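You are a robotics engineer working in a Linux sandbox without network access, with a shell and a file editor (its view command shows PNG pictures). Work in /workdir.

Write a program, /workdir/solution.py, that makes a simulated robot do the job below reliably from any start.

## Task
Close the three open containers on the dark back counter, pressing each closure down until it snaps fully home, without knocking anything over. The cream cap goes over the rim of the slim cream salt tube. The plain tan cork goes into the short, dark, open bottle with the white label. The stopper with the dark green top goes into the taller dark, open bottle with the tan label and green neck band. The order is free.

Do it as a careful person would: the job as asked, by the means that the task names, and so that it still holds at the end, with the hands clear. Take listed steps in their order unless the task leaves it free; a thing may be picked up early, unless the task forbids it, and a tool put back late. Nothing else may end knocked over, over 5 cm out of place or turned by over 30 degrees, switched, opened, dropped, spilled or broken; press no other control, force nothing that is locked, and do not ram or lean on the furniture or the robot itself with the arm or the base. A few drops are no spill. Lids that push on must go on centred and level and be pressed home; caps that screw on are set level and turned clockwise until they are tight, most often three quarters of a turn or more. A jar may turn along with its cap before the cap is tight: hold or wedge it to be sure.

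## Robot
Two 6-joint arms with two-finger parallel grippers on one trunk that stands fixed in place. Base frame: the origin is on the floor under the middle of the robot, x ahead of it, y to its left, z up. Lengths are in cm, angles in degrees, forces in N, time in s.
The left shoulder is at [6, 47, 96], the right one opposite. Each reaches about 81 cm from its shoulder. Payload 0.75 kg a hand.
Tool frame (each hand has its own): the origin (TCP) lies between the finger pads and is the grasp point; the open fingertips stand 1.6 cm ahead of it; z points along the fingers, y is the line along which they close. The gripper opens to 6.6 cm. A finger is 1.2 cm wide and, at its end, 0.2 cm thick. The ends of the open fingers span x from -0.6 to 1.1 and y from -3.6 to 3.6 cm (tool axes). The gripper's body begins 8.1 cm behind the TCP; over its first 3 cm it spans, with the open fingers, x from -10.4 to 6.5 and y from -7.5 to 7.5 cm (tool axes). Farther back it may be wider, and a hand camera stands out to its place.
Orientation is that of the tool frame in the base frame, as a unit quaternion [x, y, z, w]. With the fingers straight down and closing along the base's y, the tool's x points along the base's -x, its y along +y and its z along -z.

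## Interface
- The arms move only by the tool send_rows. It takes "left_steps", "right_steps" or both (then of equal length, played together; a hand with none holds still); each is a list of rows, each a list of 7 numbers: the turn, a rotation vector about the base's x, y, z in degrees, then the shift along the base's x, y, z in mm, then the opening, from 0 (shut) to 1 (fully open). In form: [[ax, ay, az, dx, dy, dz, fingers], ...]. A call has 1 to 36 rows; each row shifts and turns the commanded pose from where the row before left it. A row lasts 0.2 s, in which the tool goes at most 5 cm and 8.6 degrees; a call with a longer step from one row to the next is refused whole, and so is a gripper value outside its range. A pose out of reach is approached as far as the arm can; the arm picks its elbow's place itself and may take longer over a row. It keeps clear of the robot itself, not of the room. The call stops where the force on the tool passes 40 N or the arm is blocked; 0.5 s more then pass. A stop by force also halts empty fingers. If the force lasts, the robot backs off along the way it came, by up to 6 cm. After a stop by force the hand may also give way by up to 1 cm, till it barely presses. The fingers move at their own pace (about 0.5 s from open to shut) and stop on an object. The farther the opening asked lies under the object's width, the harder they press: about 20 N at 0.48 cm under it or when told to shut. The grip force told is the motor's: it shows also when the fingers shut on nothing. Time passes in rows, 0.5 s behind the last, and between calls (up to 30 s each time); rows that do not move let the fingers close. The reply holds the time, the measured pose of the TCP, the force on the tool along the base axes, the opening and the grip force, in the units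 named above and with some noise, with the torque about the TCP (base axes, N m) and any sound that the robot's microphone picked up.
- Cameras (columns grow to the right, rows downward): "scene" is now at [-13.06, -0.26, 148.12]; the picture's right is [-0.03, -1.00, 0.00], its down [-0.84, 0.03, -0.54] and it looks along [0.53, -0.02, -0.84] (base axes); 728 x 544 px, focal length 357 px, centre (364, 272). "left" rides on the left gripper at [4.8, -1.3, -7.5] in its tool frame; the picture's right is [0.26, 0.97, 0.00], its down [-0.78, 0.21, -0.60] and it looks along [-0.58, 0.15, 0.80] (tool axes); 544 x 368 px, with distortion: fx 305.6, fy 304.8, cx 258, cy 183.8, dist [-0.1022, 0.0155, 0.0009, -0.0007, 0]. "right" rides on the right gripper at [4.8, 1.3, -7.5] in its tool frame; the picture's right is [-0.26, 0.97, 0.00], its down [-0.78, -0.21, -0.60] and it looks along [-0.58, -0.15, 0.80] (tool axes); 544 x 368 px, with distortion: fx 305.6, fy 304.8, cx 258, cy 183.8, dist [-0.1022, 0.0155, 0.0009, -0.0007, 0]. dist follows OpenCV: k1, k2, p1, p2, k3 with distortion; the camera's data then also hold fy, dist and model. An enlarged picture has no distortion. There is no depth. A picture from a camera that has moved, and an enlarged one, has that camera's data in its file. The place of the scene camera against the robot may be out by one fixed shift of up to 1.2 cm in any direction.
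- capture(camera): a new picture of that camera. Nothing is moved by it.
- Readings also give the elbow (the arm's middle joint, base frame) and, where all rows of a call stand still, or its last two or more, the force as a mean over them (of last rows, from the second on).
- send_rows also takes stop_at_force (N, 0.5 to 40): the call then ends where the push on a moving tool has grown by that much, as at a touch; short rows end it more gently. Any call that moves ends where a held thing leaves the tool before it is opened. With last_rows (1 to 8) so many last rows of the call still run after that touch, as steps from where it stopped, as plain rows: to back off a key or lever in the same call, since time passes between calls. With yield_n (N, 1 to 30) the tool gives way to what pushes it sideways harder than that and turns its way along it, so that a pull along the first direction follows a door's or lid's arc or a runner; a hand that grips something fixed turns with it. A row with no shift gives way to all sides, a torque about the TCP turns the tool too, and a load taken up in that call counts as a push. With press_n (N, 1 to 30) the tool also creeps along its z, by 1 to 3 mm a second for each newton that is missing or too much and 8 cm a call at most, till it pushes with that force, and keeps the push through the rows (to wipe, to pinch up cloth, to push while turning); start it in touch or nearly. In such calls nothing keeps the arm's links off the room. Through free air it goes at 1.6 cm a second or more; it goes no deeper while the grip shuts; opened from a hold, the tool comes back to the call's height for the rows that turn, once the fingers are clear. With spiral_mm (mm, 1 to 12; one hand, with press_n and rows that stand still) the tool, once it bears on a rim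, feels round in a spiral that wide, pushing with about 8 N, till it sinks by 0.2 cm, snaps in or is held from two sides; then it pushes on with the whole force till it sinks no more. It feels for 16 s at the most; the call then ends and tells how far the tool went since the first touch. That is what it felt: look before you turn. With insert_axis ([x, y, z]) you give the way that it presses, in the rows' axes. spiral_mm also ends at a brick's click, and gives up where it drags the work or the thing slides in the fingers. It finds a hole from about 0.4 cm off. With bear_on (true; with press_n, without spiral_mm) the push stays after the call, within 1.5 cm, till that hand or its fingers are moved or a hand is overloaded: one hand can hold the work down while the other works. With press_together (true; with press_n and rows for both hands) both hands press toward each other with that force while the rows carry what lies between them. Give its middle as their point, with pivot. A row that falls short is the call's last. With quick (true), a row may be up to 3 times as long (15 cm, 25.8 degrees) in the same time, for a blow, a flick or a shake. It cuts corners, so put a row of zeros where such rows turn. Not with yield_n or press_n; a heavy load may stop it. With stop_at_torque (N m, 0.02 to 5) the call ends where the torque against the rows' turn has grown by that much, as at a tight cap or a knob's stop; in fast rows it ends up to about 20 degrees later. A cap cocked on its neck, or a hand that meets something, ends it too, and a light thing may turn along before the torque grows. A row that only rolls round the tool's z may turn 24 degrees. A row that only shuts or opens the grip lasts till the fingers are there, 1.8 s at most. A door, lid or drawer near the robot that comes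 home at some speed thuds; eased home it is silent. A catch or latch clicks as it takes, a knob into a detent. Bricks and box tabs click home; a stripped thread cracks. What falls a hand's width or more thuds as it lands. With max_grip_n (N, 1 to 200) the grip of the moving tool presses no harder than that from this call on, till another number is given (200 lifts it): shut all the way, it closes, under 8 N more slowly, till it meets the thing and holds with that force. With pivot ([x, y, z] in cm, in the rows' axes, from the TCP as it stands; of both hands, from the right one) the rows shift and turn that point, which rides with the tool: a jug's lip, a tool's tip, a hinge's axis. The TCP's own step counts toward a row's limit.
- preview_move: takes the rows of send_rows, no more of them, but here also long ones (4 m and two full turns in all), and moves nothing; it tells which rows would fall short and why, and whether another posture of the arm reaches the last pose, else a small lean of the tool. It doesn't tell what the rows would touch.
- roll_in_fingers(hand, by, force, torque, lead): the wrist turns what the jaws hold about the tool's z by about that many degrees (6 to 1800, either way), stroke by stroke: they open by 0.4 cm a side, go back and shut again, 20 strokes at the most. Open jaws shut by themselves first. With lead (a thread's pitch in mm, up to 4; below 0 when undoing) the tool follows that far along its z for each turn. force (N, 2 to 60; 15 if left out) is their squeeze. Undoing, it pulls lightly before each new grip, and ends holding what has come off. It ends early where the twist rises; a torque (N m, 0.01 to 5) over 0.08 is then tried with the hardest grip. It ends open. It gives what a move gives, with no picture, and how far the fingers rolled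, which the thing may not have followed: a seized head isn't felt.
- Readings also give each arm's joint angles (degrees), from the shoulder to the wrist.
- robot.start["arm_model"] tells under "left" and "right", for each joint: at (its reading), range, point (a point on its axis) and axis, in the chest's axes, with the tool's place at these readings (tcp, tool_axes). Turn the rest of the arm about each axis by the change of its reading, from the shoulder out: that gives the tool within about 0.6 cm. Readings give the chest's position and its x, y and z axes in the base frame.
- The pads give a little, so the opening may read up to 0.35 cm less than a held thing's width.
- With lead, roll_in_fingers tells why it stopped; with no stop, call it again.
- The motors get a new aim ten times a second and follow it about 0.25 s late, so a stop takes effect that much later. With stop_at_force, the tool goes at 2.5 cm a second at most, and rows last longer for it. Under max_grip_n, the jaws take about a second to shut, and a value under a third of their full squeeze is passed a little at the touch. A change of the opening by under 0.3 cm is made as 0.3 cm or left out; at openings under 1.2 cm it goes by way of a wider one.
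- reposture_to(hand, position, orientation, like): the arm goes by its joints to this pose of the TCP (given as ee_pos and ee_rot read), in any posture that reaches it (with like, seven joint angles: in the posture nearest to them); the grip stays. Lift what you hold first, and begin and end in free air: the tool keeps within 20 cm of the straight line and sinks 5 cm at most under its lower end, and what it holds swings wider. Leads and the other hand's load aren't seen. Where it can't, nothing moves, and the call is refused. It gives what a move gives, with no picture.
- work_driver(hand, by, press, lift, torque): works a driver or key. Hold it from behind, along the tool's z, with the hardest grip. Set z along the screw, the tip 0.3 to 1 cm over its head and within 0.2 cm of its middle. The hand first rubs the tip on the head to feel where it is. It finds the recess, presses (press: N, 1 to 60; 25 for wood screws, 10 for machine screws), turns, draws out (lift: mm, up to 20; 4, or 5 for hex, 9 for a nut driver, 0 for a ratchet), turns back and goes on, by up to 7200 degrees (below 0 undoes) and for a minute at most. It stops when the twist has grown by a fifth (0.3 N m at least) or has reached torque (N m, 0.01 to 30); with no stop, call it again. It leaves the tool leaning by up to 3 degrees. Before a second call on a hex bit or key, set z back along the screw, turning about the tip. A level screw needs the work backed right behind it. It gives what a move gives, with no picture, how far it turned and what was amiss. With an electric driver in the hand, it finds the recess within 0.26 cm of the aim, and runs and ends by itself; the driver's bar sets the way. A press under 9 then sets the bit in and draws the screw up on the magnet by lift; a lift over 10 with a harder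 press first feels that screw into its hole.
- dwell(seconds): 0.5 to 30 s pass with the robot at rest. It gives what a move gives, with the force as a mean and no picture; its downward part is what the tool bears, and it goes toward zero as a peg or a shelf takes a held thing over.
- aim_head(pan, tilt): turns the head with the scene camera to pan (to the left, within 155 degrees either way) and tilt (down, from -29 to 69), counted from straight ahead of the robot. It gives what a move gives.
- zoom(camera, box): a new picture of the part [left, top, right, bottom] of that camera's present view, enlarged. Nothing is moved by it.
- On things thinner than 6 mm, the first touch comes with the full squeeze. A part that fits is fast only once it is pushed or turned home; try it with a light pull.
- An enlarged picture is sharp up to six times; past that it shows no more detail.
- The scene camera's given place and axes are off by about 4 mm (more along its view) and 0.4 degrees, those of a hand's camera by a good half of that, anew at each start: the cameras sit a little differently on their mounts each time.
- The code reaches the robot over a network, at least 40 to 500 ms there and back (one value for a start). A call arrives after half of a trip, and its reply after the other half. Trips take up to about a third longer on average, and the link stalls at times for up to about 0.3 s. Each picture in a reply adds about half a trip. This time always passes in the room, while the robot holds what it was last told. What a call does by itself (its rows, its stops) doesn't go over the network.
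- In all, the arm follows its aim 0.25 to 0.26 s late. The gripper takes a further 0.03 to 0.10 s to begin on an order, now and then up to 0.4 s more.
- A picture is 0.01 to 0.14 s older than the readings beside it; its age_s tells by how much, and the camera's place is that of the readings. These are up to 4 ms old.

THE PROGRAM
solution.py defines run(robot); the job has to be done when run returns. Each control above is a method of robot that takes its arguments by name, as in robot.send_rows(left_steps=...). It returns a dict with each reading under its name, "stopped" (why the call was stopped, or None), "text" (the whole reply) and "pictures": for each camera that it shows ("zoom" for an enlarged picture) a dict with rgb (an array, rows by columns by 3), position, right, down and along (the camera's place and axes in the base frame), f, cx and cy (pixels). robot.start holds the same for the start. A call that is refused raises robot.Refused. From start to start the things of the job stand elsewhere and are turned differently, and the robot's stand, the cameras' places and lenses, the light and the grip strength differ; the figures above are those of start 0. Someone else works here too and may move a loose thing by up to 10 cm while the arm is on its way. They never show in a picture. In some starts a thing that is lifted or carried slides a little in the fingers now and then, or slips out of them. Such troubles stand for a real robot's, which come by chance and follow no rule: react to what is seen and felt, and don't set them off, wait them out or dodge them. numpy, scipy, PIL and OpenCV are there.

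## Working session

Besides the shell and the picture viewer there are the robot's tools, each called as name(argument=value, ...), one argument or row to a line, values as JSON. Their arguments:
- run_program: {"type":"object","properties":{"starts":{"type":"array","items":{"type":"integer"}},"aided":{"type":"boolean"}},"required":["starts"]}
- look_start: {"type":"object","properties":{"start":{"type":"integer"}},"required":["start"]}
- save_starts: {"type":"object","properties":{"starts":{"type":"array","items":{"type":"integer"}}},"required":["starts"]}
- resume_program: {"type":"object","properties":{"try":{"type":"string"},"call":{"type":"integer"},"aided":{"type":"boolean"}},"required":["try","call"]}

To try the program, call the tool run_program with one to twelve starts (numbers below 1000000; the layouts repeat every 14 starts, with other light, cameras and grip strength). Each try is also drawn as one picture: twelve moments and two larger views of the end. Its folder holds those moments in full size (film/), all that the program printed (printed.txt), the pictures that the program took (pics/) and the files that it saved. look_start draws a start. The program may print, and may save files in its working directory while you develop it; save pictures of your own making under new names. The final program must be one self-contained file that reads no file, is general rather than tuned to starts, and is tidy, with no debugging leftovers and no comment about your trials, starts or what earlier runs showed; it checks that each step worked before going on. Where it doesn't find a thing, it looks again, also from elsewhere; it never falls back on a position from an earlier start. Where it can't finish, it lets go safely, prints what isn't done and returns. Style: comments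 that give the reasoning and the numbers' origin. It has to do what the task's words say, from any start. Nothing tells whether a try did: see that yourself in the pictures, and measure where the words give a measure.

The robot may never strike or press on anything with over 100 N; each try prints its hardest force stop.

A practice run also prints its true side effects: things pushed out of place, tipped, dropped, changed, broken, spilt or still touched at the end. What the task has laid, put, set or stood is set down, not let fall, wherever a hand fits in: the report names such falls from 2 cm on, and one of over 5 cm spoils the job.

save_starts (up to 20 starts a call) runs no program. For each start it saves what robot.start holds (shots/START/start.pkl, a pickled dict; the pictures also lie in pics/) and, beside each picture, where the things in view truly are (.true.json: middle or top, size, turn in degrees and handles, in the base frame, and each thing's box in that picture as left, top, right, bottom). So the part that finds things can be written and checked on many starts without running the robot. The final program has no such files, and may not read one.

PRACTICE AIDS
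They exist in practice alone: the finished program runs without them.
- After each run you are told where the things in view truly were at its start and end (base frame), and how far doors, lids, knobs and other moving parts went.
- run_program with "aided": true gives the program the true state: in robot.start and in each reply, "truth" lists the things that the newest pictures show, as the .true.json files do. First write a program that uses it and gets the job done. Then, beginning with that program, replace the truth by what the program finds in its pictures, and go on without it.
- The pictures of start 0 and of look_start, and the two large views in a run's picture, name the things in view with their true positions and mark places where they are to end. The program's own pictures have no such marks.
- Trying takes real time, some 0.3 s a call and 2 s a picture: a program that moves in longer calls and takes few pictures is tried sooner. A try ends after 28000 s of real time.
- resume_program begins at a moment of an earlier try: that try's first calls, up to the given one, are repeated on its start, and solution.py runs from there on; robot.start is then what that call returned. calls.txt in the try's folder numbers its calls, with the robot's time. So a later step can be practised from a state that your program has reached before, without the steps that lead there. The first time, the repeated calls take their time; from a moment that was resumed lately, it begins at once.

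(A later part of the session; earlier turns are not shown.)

View /workdir/dev/ends_036.png

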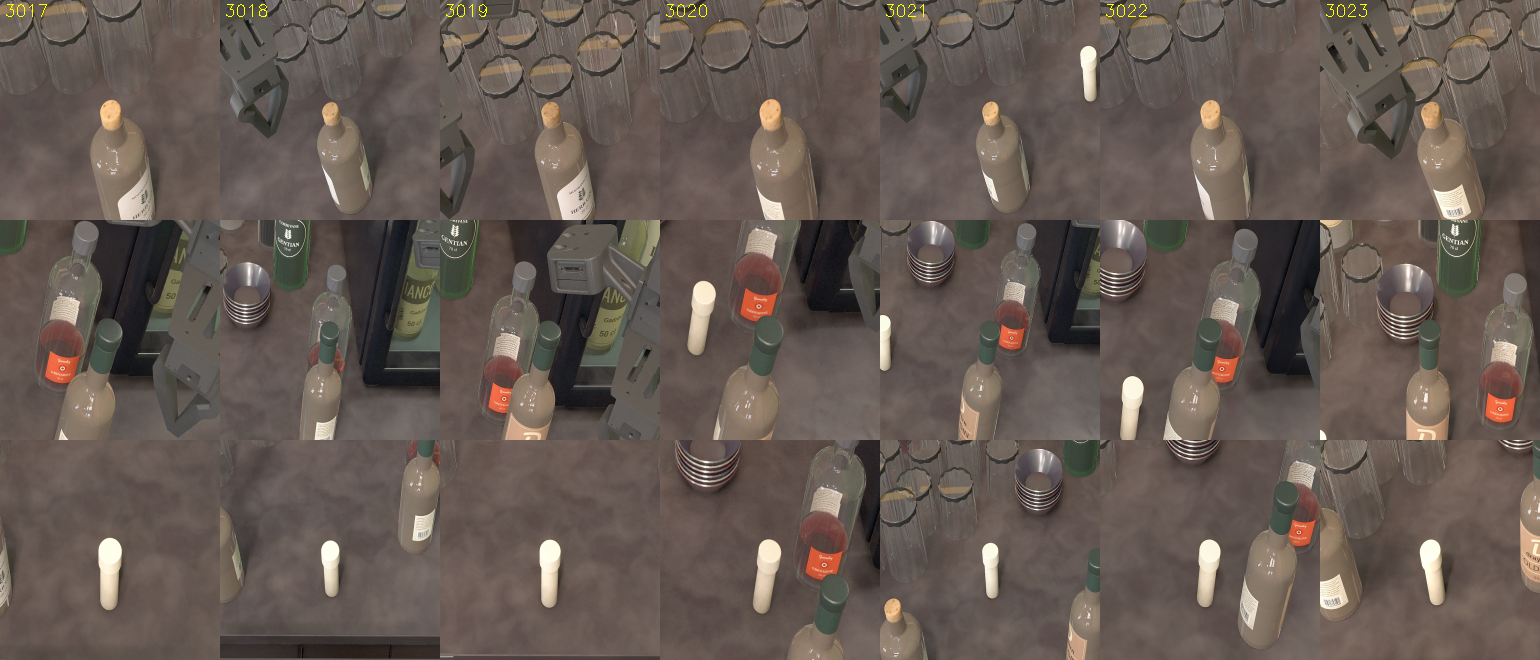

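```bash
cd /workdir && sed -n 1,620p solution.py
```

```text
"""Close the salt tube and the two open bottles on the back counter.

The closures fit to half a millimetre, while the arms' readings are centimetres and degrees off.
So the known profiles of the six things are fitted to the pictures, and each hand is placed by
what its own camera and the head's show of them. For each closure, the hand and the bearing with
the most room are chosen; it is picked up, lowered onto its container and pressed till it is
heard to snap. After each such step, whether it worked or not, the hands draw back, the counter
is looked over, and the next step follows from what is seen.

Lengths are in cm and forces in N, in the base frame unless another is named.
"""

import itertools

import cv2
import numpy as np
from scipy.spatial import KDTree
from scipy.spatial.transform import Rotation

UP = np.array([0.0, 0.0, 1.0])
COUNTER_Z = 74.0  # height of the counter top above the floor
MIDDLE = np.array([41.0, 0.0, COUNTER_Z])  # of the part of the counter that the arms reach


# ---------------------------------------------------------------- geometry

def unit(v):
    v = np.asarray(v, float)
    return v / np.maximum(np.linalg.norm(v, axis=-1, keepdims=True), 1e-12)


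def norm(v):
    return np.linalg.norm(v, axis=-1)


def lattice(*axes):
    return np.stack(np.meshgrid(*axes, indexing="ij"), -1).astype(float)


def cube(reach, step):
    steps = step * np.arange(-round(reach / step), round(reach / step) + 1)
    return lattice(steps, steps, steps).reshape(-1, 3)


def circle(count):
    angles = np.arange(count) * 2 * np.pi / count
    return np.c_[np.cos(angles), np.sin(angles), 0 * angles]


def filled(low, high, step):
    """Points all through a box."""
    return lattice(*[np.linspace(a, b, int((b - a) / step) + 1)
                     for a, b in zip(low, high)]).reshape(-1, 3)


def turned(rotvec):
    return cv2.Rodrigues(np.asarray(rotvec, float))[0]


def about_up(degrees):
    return turned(UP * np.radians(degrees))


def turn_of(matrix):
    return Rotation.from_matrix(matrix).as_rotvec()


def angle(a, b):
    """Between two unit vectors, in degrees."""
    return np.degrees(np.arccos(np.clip(np.dot(a, b), -1, 1)))


def heading(v):
    return np.degrees(np.arctan2(v[1], v[0]))


def swing(a, b):
    """Rotation vector of the shortest turn from direction a to direction b."""
    axis = np.cross(a, b)
    return unit(axis) * np.arctan2(norm(axis), np.dot(a, b))


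class Pose:
    """A rigid placement: origin p, and axes as the columns of R."""

    def __init__(self, p, R=None):
        self.p = np.array(p, float)
        self.R = np.eye(3) if R is None else np.array(R, float)

    def __matmul__(self, other):
        return Pose(self.world(other.p), self.R @ other.R)

    @property
    def z(self):
        return self.R[:, 2]

    def world(self, x):
        return np.asarray(x) @ self.R.T + self.p

    def local(self, x):
        return (np.asarray(x) - self.p) @ self.R

    def inv(self):
        return Pose(-self.p @ self.R, self.R.T)

    def moved(self, shift, turn=(0, 0, 0)):
        """Shifted, and turned about its own origin, both in the outer frame's axes."""
        return Pose(self.p + shift, turned(turn) @ self.R)

    def way_to(self, other):
        return other.p - self.p, turn_of(other.R @ self.R.T)

    def toward(self, other, share):
        shift, turn = self.way_to(other)
        return self.moved(share * shift, share * turn)


def box_distance(x, low, high):
    out = np.maximum(np.asarray(low) - x, x - np.asarray(high))
    return norm(np.maximum(out, 0)) + np.minimum(out.max(-1), 0)


def rod_distance(x, a, b):
    share = np.clip((x - a) @ (b - a) / np.dot(b - a, b - a), 0, 1)
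    return norm(x - a - share[..., None] * (b - a))


def in_sight(points, eye, distance, margin):
    """Which points' rays to the eye miss a body, given by its distance function."""
    ray = unit(eye - points)
    end = norm(eye - points) - 3.5  # the last stretch lies in the camera's own housing
    run = np.full(len(points), 0.1)
    free = np.ones(len(points), bool)
    while True:
        live = np.flatnonzero(free & (run < end))
        if not len(live):
            return free
        d = distance(points[live] + run[live, None] * ray[live])
        free[live] = d > margin
        run[live] += np.maximum(0.7 * d, 0.15)


class Shape:
    """A solid of revolution about z, standing on z = 0.

    The rows run from the foot up the outside and over the top. Each holds a radius, a
    height, whether that circle shows as a line even off the outline, and the paint of
    the band up to the next row.
    """

    def __init__(self, *rows):
        r, h, self.crease, self.paint = zip(*rows)
        self.r, self.h = np.array(r, float), np.array(h, float)
        self.normal = unit(np.c_[np.diff(self.h), -np.diff(self.r)])
        self.radius, self.height = self.r.max(), self.h.max()
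        self.outside = slice(np.flatnonzero(self.h == 0)[-1], self.h.argmax() + 1)

    def radius_at(self, h):
        return np.interp(h, self.h[self.outside], self.r[self.outside])

    def distance(self, x):
        h = x[..., 2]
        side = np.hypot(x[..., 0], x[..., 1]) - self.radius_at(h)
        end = np.maximum(-h, h - self.height)
        return np.where((side > 0) & (end > 0), np.hypot(side, end), np.maximum(side, end))

    def ring(self, i, share, angles):
        """Points at the given angles, that share of the way along band i."""
        r = self.r[i] + share * (self.r[i + 1] - self.r[i])
        h = self.h[i] + share * (self.h[i + 1] - self.h[i])
        return np.stack(np.broadcast_arrays(r * np.cos(angles), r * np.sin(angles), h), -1)

    def shares(self, i, step):
        length = np.hypot(self.r[i + 1] - self.r[i], self.h[i + 1] - self.h[i])
        count = max(1, int(length / step))
        return (np.arange(count) + 0.5) / count

    def edges(self, eye, step):
        """Points and tangents of the outline and the creases, as seen from the eye."""
        bearing = np.arctan2(eye[1], eye[0])
        # Band i faces the eye where a[i] * cos(angle - bearing) + b[i] is positive.
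        a = self.normal[:, 0] * np.hypot(eye[0], eye[1])
        b = self.normal[:, 1] * (eye[2] - self.h[:-1]) - self.normal[:, 0] * self.r[:-1]
        points, tangents = [], []
        for i in range(len(a)):
            if abs(b[i]) < a[i]:
                for side in bearing + np.array([1, -1]) * np.arccos(-b[i] / a[i]):
                    points.append(self.ring(i, self.shares(i, step), side))
                    tangents.append(unit(points[-1] - self.ring(i, 0.0, side)))
            if i > 0:
                count = 2 * max(4, int(np.pi * self.r[i] / step))
                angles = (np.arange(count) + 0.5) * 2 * np.pi / count
                below, above = (a[j] * np.cos(angles) + b[j] > 0 for j in (i - 1, i))
                angles = bearing + angles[below | above if self.crease[i] else below ^ above]
                points.append(self.ring(i, 0.0, angles))
                tangents.append(np.c_[-np.sin(angles), np.cos(angles), 0 * angles])
        points, tangents = np.vstack(points), np.vstack(tangents)
        seen = in_sight(points, eye, self.distance, -0.01)
        return points[seen], tangents[seen]

    def patches(self, eye, step):
        """Points of the painted surface that face the eye, and their paints."""
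        points, paints = [], []
        for i, (out, up) in enumerate(self.normal):
            for share in self.shares(i, step) if self.paint[i] else ():
                count = max(6, int(2 * np.pi * self.ring(i, share, 0.0)[0] / step))
                angles = np.arange(count) * 2 * np.pi / count
                ring = self.ring(i, share, angles)
                normals = np.c_[out * np.cos(angles), out * np.sin(angles), 0 * angles + up]
                points.append(ring[(normals * unit(eye - ring)).sum(1) > 0.25])
                paints += [self.paint[i]] * len(points[-1])
        points = np.vstack(points)
        seen = in_sight(points, eye, self.distance, -0.01)
        return points[seen], np.array(paints, int)[seen]


# Paints, numbered by their channel in View.features (0 and 1 hold the edges).
PLAIN, CREAM, CORK, GREEN, GLASS = 0, 2, 3, 4, 5

# Profiles, measured by fitting outlines to enlarged pictures from several sides.
SHAPES = {
    "tall": Shape((0, 0, 0, PLAIN), (2.99, 0, 0, PLAIN), (3.12, 0.4, 0, GLASS),
                  (3.12, 12.38, 0, GLASS), (2.8, 13.48, 0, GLASS), (2.1, 14.41, 0, GLASS),
                  (1.4, 15.18, 0, GLASS), (1.25, 15.68, 0, GLASS), (1.25, 18.0, 0, PLAIN),
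                  (1.289, 18.04, 1, GREEN), (1.289, 20.92, 1, PLAIN), (1.24, 21.0, 0, PLAIN),
                  (0.936, 21.0, 1, PLAIN), (0.936, 18, 0, PLAIN)),
    "short": Shape((0, 0, 0, PLAIN), (3.35, 0, 0, PLAIN), (3.39, 0.4, 0, GLASS),
                   (3.39, 11.17, 0, GLASS), (3.2, 12.17, 0, GLASS), (2.6, 12.81, 0, GLASS),
                   (1.5, 13.14, 0, GLASS), (1.25, 13.52, 0, GLASS), (1.25, 16.15, 1, PLAIN),
                   (0.939, 16.15, 1, PLAIN), (0.939, 13, 0, PLAIN)),
    "tube": Shape((0, 0, 0, PLAIN), (1.207, 0, 0, CREAM), (1.207, 8.78, 0, PLAIN),
                  (1.1, 8.78, 0, PLAIN), (1.1, 0.2, 0, PLAIN)),
    "cork": Shape((0, 0, 0, CORK), (0.89, 0, 0, CORK), (0.935, 1.65, 0, PLAIN),
                  (1.19, 1.65, 0, CORK), (1.19, 2.84, 0, PLAIN), (1.1, 2.99, 0, CORK),
                  (0, 2.99, 0, PLAIN)),
    "stopper": Shape((0, 0, 0, CORK), (0.89, 0, 0, CORK), (0.935, 1.67, 0, PLAIN),
                     (1.422, 1.67, 0, GREEN), (1.422, 2.88, 0, PLAIN), (1.27, 3.0, 0, GREEN),
                     (0, 3.0, 0, PLAIN)),
    "cap": Shape((0, 1.8, 0, PLAIN), (1.25, 1.8, 0, PLAIN), (1.25, 0, 0, CREAM),
                 (1.464, 0, 0, CREAM), (1.464, 1.87, 0, PLAIN), (1.42, 1.94, 0, CREAM),
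                 (0, 1.94, 0, PLAIN)),
}


class Thing:
    """A closure or a container; its pose is that of the middle of its foot."""

    def __init__(self, name, pose):
        self.name, self.shape, self.pose = name, SHAPES[name], pose

    def at_height(self, h):
        return self.pose.world(UP * h)

    @property
    def middle(self):
        return self.at_height(self.shape.height / 2)

    @property
    def top(self):
        return self.at_height(self.shape.height)

    @property
    def lean(self):
        return angle(self.pose.z, UP)

    @property
    def lying(self):
        return 45 < self.lean < 135

    def distance(self, x):
        return self.shape.distance(self.pose.local(x))

    def skin(self):
        """Points all over the outside, at most 2 cm apart."""
        heights = np.linspace(0, self.shape.height, int(self.shape.height / 1.5) + 2)
        rings = [self.shape.radius_at(h) * circle(12) + h * UP for h in heights]
        return self.pose.world(np.vstack(rings))

    def lowest(self):
        return min(self.skin(), key=lambda point: point[2])

    def way_onto(self, spot):
        """The shift that rests it, turned as it is, on that spot."""
        return spot - np.r_[self.middle[:2], self.lowest()[2]]

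    def edges(self, eye, step):
        return self.shape.edges(self.pose.local(eye), step)

    def patches(self, eye):
        return self.shape.patches(self.pose.local(eye), 0.25 * self.shape.radius)


class Gripper:
    """The hand's solid in the tool frame, from its data sheet and pictures of its outline."""

    TIP = np.array([0.3, 0.0, 1.6])  # midway between the fingers' ends
    BOXES = (((-2.7, -7.5, -11.2), (2.2, 7.5, -7.6)),     # finger rail
             ((2.0, -2.6, -9.2), (6.5, 2.6, -6.8)),       # hand camera
             ((-10.6, -2.6, -13.5), (-2.5, 2.6, -8.1)),   # bracket opposite the camera
             ((-3.3, -3.3, -23.0), (3.3, 3.3, -11.0)))    # wrist
    CORNERS = np.vstack([TIP] + [lattice(*np.linspace(*box, 3).T).reshape(-1, 3) for box in BOXES])

    def __init__(self, pose, gap):
        self.pose, self.gap = pose, gap

    @property
    def top(self):
        return self.pose.p

    @staticmethod
    def section(back):
        """A finger's x from, x to, y from and y to (y from its end's inner edge) that far
        back from its end. It tapers, and toes in so that only the end touches."""
        return (np.maximum(-0.2 - 0.36 * back, -2.7), 0.8 + 0.2 * back,
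                0.1 * back, np.minimum(0.15 + 0.433 * back, 2.8))

    def distance(self, x):
        x = self.pose.local(x)
        f = np.stack([x[..., 0], abs(x[..., 1]) - self.gap / 2, x[..., 2]], -1)
        back = self.TIP[2] - f[..., 2]
        x0, x1, y0, y1 = self.section(np.clip(back, 0, 7))
        taper = 0.92 * np.max([x0 - f[..., 0], f[..., 0] - x1, y0 - f[..., 1],
                               f[..., 1] - y1, -back, back - 7], 0)
        root = box_distance(f, (-2.7, 0.55, -8.1), (2.8, 2.8, -3.9))
        return np.min([taper, root] + [box_distance(x, *box) for box in self.BOXES], 0)

    def edges(self, eye, step):
        """The three edges of each finger's last 3 cm that outline it for its own camera."""
        lines = []
        back = np.arange(0.1, 3, step)
        x0, x1, y0, y1 = self.section(back)
        across = np.arange(-0.1, 0.75, step / 2)
        for side in (1, -1):
            lines += [np.c_[x0, side * (self.gap / 2 + y0), self.TIP[2] - back],
                      np.c_[x1, side * (self.gap / 2 + y1), self.TIP[2] - back],
                      np.c_[across, 0 * across + side * self.gap / 2, 0 * across + self.TIP[2]]]
        return np.vstack(lines), np.vstack([unit(np.gradient(line, axis=0)) for line in lines])

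    def patches(self, eye):
        """None: the fingers' grey is too like the counter."""
        return np.zeros((0, 3)), np.zeros(0, int)


# The robot's own deck, as far out as the arm's controller keeps the hand from it.
DECK = (-50, -70, 0), (18, 70, 83)
# The wine cooler at the counter's right end, from the point of the floor under its door's left
# edge. It was measured in pictures from several places, and is given 1 cm to spare.
COOLER = np.vstack([filled(*box, 2.5) for box in (
    ((-1, -38, 78), (-1, 1, 121)),         # door
    ((-1, 1, 78), (19, 1, 121)),           # side
    ((-4.5, -3.5, 91), (-4.5, -1, 108)),   # handle
    ((10, 0, 123), (10, 70, 126)))])       # edge of the shelf that runs on over the counter


def cooler_frame(out):
    """Points round the middle of the door's black frame, or that far (cm) out from it."""
    along, side = np.linspace(-0.9, 0.9, 25), np.ones(25)
    square = np.vstack([np.c_[along, side], np.c_[along, -side],
                        np.c_[side, along], np.c_[-side, along]])
    return np.c_[np.zeros(len(square)), [-19.3, 97.6] + square * np.add([17.5, 20.4], out)]


# ------------------------------------------------------------------ vision

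def ramp(x, zero, one):
    return np.clip((x - zero) / (one - zero), 0, 1)


def sample(image, uv, border=cv2.BORDER_CONSTANT):
    uv = uv.astype(np.float32)
    return cv2.remap(image, uv[..., 0], uv[..., 1], cv2.INTER_LINEAR, borderMode=border)


def opponent(rgb):
    """Brightness, red against green, and green against blue."""
    return np.dstack([rgb.mean(2), rgb[..., 0] - rgb[..., 1], rgb[..., 1] - rgb[..., 2]])


def slack(shift, turn):
    """How far a pose may be off, as standard deviations in cm and degrees."""
    return np.r_[np.ones(3) * shift, np.radians(np.ones(3) * turn)] + 1e-6


class View:
    """An enlarged, hence undistorted, picture from a camera that rides on a rig (the head
    or a hand). Correcting the rig's pose corrects the picture's."""

    def __init__(self, picture, rig, mount):
        self.rgb = picture["rgb"].astype(np.float32) + 8  # the offset tames grain in the dark
        self.f, self.centre = picture["f"], np.array([picture["cx"], picture["cy"]])
        self.size = np.array(self.rgb.shape[1::-1])
        self.rig, self.mount = rig, mount
        self.tone = self.toned(self.rgb)
        self.shrunk = {}

    @staticmethod
    def toned(rgb):
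        """Smoothed colour in which hue counts extra, for brown glass on a brown counter."""
        return cv2.GaussianBlur(opponent(rgb) * np.float32([1, 1.5, 1.5]), (0, 0), 1.0)

    @property
    def pose(self):
        return self.rig.pose @ self.mount

    def project(self, x):
        x = self.pose.local(x)
        return self.centre + self.f * x[..., :2] / np.maximum(x[..., 2:], 0.1)

    def shows(self, uv):
        return ((uv > 3) & (uv < self.size - 4)).all(-1)

    def on_counter(self, image):
        """Samples of an image of this view from the middle of the counter, which is mostly bare."""
        uv = self.project(MIDDLE + lattice(range(-8, 8), range(-15, 15), [0])[:, :, 0])
        return sample(image, uv, cv2.BORDER_REPLICATE)

    def pixel(self, x):
        """The size of a pixel at that point, in cm."""
        return max(self.pose.local(x)[2], 3.0) / self.f

    def normals(self, points, tangents):
        along = unit(self.project(points + 0.01 * tangents) - self.project(points))
        return along[..., ::-1] * [-1, 1]

    def features(self, scale):
        if scale not in self.shrunk:
            self.shrunk[scale] = self.make_features(scale)
        return self.shrunk[scale]

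    def make_features(self, scale):
        """The picture shrunk by scale, as six channels: edge direction (as cosine and sine
        of twice its angle, fading where the edge is faint) and likeness to each paint."""
        rgb = cv2.resize(self.rgb, None, fx=scale, fy=scale, interpolation=cv2.INTER_AREA)
        gy, gx = np.gradient(self.toned(np.sqrt(rgb)), axis=(0, 1))  # the root evens out grain
        xx, yy, xy = (gx * gx).sum(2), (gy * gy).sum(2), (gx * gy).sum(2)
        # Dividing by the strength round about leaves an edge's crest above its flanks;
        # 0.05 is the gradient of the counter's mottle.
        total = 0.5 * (xx + yy + cv2.dilate(xx + yy, np.ones((3, 3)))) + 0.05 ** 2
        # Log colour against the counter's takes out the light and the camera's cast.
        # Typical values: cream (1.2, -0.08, 0.09) or in shade (0.1, -0.08, 0.22), cork
        # (0.6, 0.17, 0.38), green (-0.2, -0.25, 0.06) or with sheen (0.3, -0.1, 0.03), and
        # brown glass (0.2, 0, 0.1); the counter itself varies by (0.5, 0.04, 0.03).
        colour = opponent(np.log(cv2.GaussianBlur(rgb, (0, 0), 0.8))) - self.rig.counter_colour
        light, red, yellow = colour.transpose(2, 0, 1)
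        cream = ramp(light + 3 * yellow, 0.3, 0.65) * ramp(red, 0.04, -0.02)
        cork = ramp(yellow, 0.12, 0.24) * ramp(red, 0.0, 0.08) * ramp(red, 0.5, 0.35)
        green = ramp(red, -0.03, -0.18) * ramp(yellow, -0.05, 0.0) * ramp(light, 0.9, 0.5)
        glass = ramp(yellow, 0.015, 0.05) * ramp(red, -0.15, -0.08) * ramp(light, -0.7, -0.3)
        return np.dstack([(xx - yy) / total, 2 * xy / total,
                          cream, cork, green, glass]).astype(np.float32)

    def snap(self, uv, normals, reach):
        """For each point, the offset along its normal to the best edge within reach (both
        in pixels), and a weight that is 0 where there is none."""
        steps = np.arange(-reach - 1, reach + 1.1, 0.5)
        lines = uv[:, None] + steps[:, None] * normals[:, None]
        beside = (normals[:, ::-1] * [-2, 2])[:, None]
        profile = np.mean([sample(self.tone, lines + k * beside, cv2.BORDER_REPLICATE)
                           for k in (-1, 0, 1)], 0)
        slope = norm(profile[:, 2:] - profile[:, :-2])
        before, here, after, steps = slope[:, :-2], slope[:, 1:-1], slope[:, 2:], steps[2:-2]
        merit = (here >= before) * (here > after) * np.sqrt(here)
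        best = (merit * np.exp(-0.5 * (steps / reach) ** 2)).argmax(1)
        a, b, c, found = (m[np.arange(len(uv)), best] for m in (before, here, after, merit > 0))
        offset = steps[best] + 0.25 * (a - c) / np.minimum(a - 2 * b + c, -1e-6)
        weight = found * ramp(b, 0.8, 2.5) * self.shows(uv)  # grain alone gives slopes under 1
        return np.where(weight > 0, offset, 0), weight


class Sight:
    """What one view should show of one body, with the parts hidden by others left out."""

    def __init__(self, view, body, blockers=(), above=-np.inf):
        self.view, self.body = view, body
        self.blockers = [b for b in blockers if b is not body]
        self.above = above
        self.pixel = view.pixel(body.top)
        self.step = max(0.1, 3 * self.pixel)
        points, tangents = body.edges(view.pose.p, self.step)
        keep = self.visible(points)
        self.share = keep.sum() / max(1, (points[:, 2] > above).sum())
        self.points, self.tangents = points[keep], tangents[keep]

    def visible(self, points):
        world = self.body.pose.world(points)
        keep = self.view.shows(self.view.project(world)) & (points[:, 2] > self.above)
        for other in self.blockers:
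            keep[keep] = in_sight(world[keep], self.view.pose.p, other.distance, 0.06)
        return keep

    def scale(self, grain):
        """The factor, in coarse steps, that shrinks the view to about grain cm a pixel."""
        return min(1.0, 2 ** (round(3 * np.log2(self.pixel / grain)) / 3))

    def outline(self):
        """World points, pixels and picture normals of the edges at the present poses."""
        world = self.body.pose.world(self.points)
        normals = self.view.normals(world, self.tangents @ self.body.pose.R.T)
        return world, self.view.project(world), normals

    def template(self):
        """World points, each with the weights that turn View.features into a score: the
        first two channels sum to the edges' match and the others to the paints'."""
        world, _, normals = self.outline()
        nx, ny = normals.T
        edge = np.zeros((len(world), 6))
        edge[:, 0], edge[:, 1] = nx * nx - ny * ny, 2 * nx * ny
        points, paints = self.body.patches(self.view.pose.p)
        keep = self.visible(points)
        weights = np.vstack([edge / max(1, len(edge)),
                             np.eye(6)[paints[keep]] / max(1, keep.sum())])
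        return np.vstack([world, self.body.pose.world(points[keep])]), weights

    def support(self):
        """The share of the outline that lies on an edge of the picture."""
        if not len(self.points):
            return 0.0
        near = max(1.0, 0.03 / self.pixel)  # the profiles are true to about 0.3 mm
        offset, weight = self.view.snap(*self.outline()[1:], 3 * near)
        return np.mean((abs(offset) < near) & (weight > 0.3))


def likeness(sums):
    """One score from 0 to 1 out of a template's channel sums: edges and paint must agree."""
    return np.maximum(sums[..., :2].sum(-1), 0) * (0.25 + 0.75 * sums[..., 2:].sum(-1))


class Adjustment:
    """Gauss-Newton on the poses of the loose bodies, each held to its first pose by its slack."""

    def __init__(self, loose):
        self.bodies = list(loose)
        self.prior = np.diag(np.concatenate(list(loose.values())) ** -2.0)
        self.total = np.zeros(len(self.prior))

    def step(self, demands):
        """Each demand asks that world points of a sight move by offsets along picture normals."""
        left, right = self.prior.copy(), -self.prior @ self.total
        for sight, world, normals, offsets, weights in demands:
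            camera = sight.view.pose
            x = camera.local(world)
            pull = np.c_[normals, -(normals * x[:, :2]).sum(1) / x[:, 2]]
            pull = (pull * sight.view.f / x[:, 2:]) @ camera.R.T
            jacobian = np.hstack([
                (int(body is sight.body) - int(body is sight.view.rig))
                * np.c_[pull, np.cross(world - body.pose.p, pull)] for body in self.bodies])
            left += jacobian.T @ (jacobian * weights[:, None])
            right += jacobian.T @ (weights * offsets)
        change = np.linalg.solve(left, right)
        self.total += change
        for body, twist in zip(self.bodies, change.reshape(-1, 6)):
            body.pose = body.pose.moved(twist[:3], twist[3:])


def refine(sights, loose, reach=0.25):
    """Draw the outlines onto the pictures' edges, from up to reach (cm) away."""
    sights = [s for s in sights if len(s.points)]
    adjustment = Adjustment(loose)
    for cm in np.geomspace(reach, 0.05, 8):
        demands = []
        for sight in sights:
            pixels = max(2.0, cm / sight.pixel)
            world, uv, normals = sight.outline()
            offsets, weights = sight.view.snap(uv, normals, pixels)
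            # Far edges are likely another thing's. Neighbours err alike, so a point
            # counts as no better than 1 pixel or 0.4 mm.
            weights /= (1 + (2.5 * offsets / pixels) ** 2) ** 2 * max(1, 0.04 / sight.pixel) ** 2
            demands.append((sight, world, normals, offsets, weights))
        adjustment.step(demands)


class Match:
    """The best place for the joint template of one view's sights, when it is slid over the
    picture by up to reach (cm), rolled (degrees) and resized."""

    def __init__(self, sights, reach, rolls=(0,), sizes=(1,)):
        self.sights = [s for s in sights if len(s.points) >= 8]
        self.score, self.goals = 0.0, []
        if not self.sights:
            return
        typical = sorted(self.sights, key=lambda s: s.pixel)[len(self.sights) // 2]
        # The farther off the thing may be, the less exact its template: use coarser pixels.
        self.scale = scale = typical.scale(0.05 + 0.015 * typical.body.shape.radius + 0.03 * reach)
        span = int(reach / typical.pixel * scale) + 1
        world, weights = map(np.vstack, zip(*[s.template() for s in self.sights]))
        uv, weights = typical.view.project(world), np.float32(weights / len(self.sights))
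        features = typical.view.features(scale)
        last = np.array(features.shape[1::-1]) - 1
        features = np.pad(features, ((span, span), (span, span), (0, 0)))
        middle, width = uv.mean(0), 2 * span + 1
        shifts = lattice(*[np.arange(-span, span + 1)] * 2)[..., ::-1]
        nearness = 1 - 0.15 * (norm(shifts) / span) ** 2  # a tie goes to the nearer match
        for roll, size in itertools.product(rolls, sizes):
            warp = size * about_up(roll)[:2, :2]
            spots = np.rint(((uv - middle) @ warp + middle + 0.5) * scale - 0.5).astype(int)
            sums = np.zeros((width, width, 6), np.float32)
            for (u, v), weight in zip(np.clip(spots, 0, last), weights):
                sums += features[v:v + width, u:u + width] * weight
            score = likeness(sums) * nearness
            if score.max() > self.score:
                self.score = score.max()
                shift = middle + shifts.reshape(-1, 2)[score.argmax()] / scale
                self.goals = [(s.outline()[1] - middle) @ warp + shift for s in self.sights]

    def demands(self):
        for sight, goal in zip(self.sights, self.goals):
            world, now, _ = sight.outline()
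            weight = np.full(len(world), 4 * self.scale ** 2 / len(world))  # half a grain
            for axis in np.eye(2):
                yield sight, world, np.tile(axis, (len(world), 1)), (goal - now) @ axis, weight


def follow(matches, loose):
    """Move the loose bodies so that they show where the matches found them."""
    adjustment = Adjustment(loose)
    for _ in range(3):
        adjustment.step([demand for match in matches for demand in match.demands()])


def scan(sight, shifts, grain):
```

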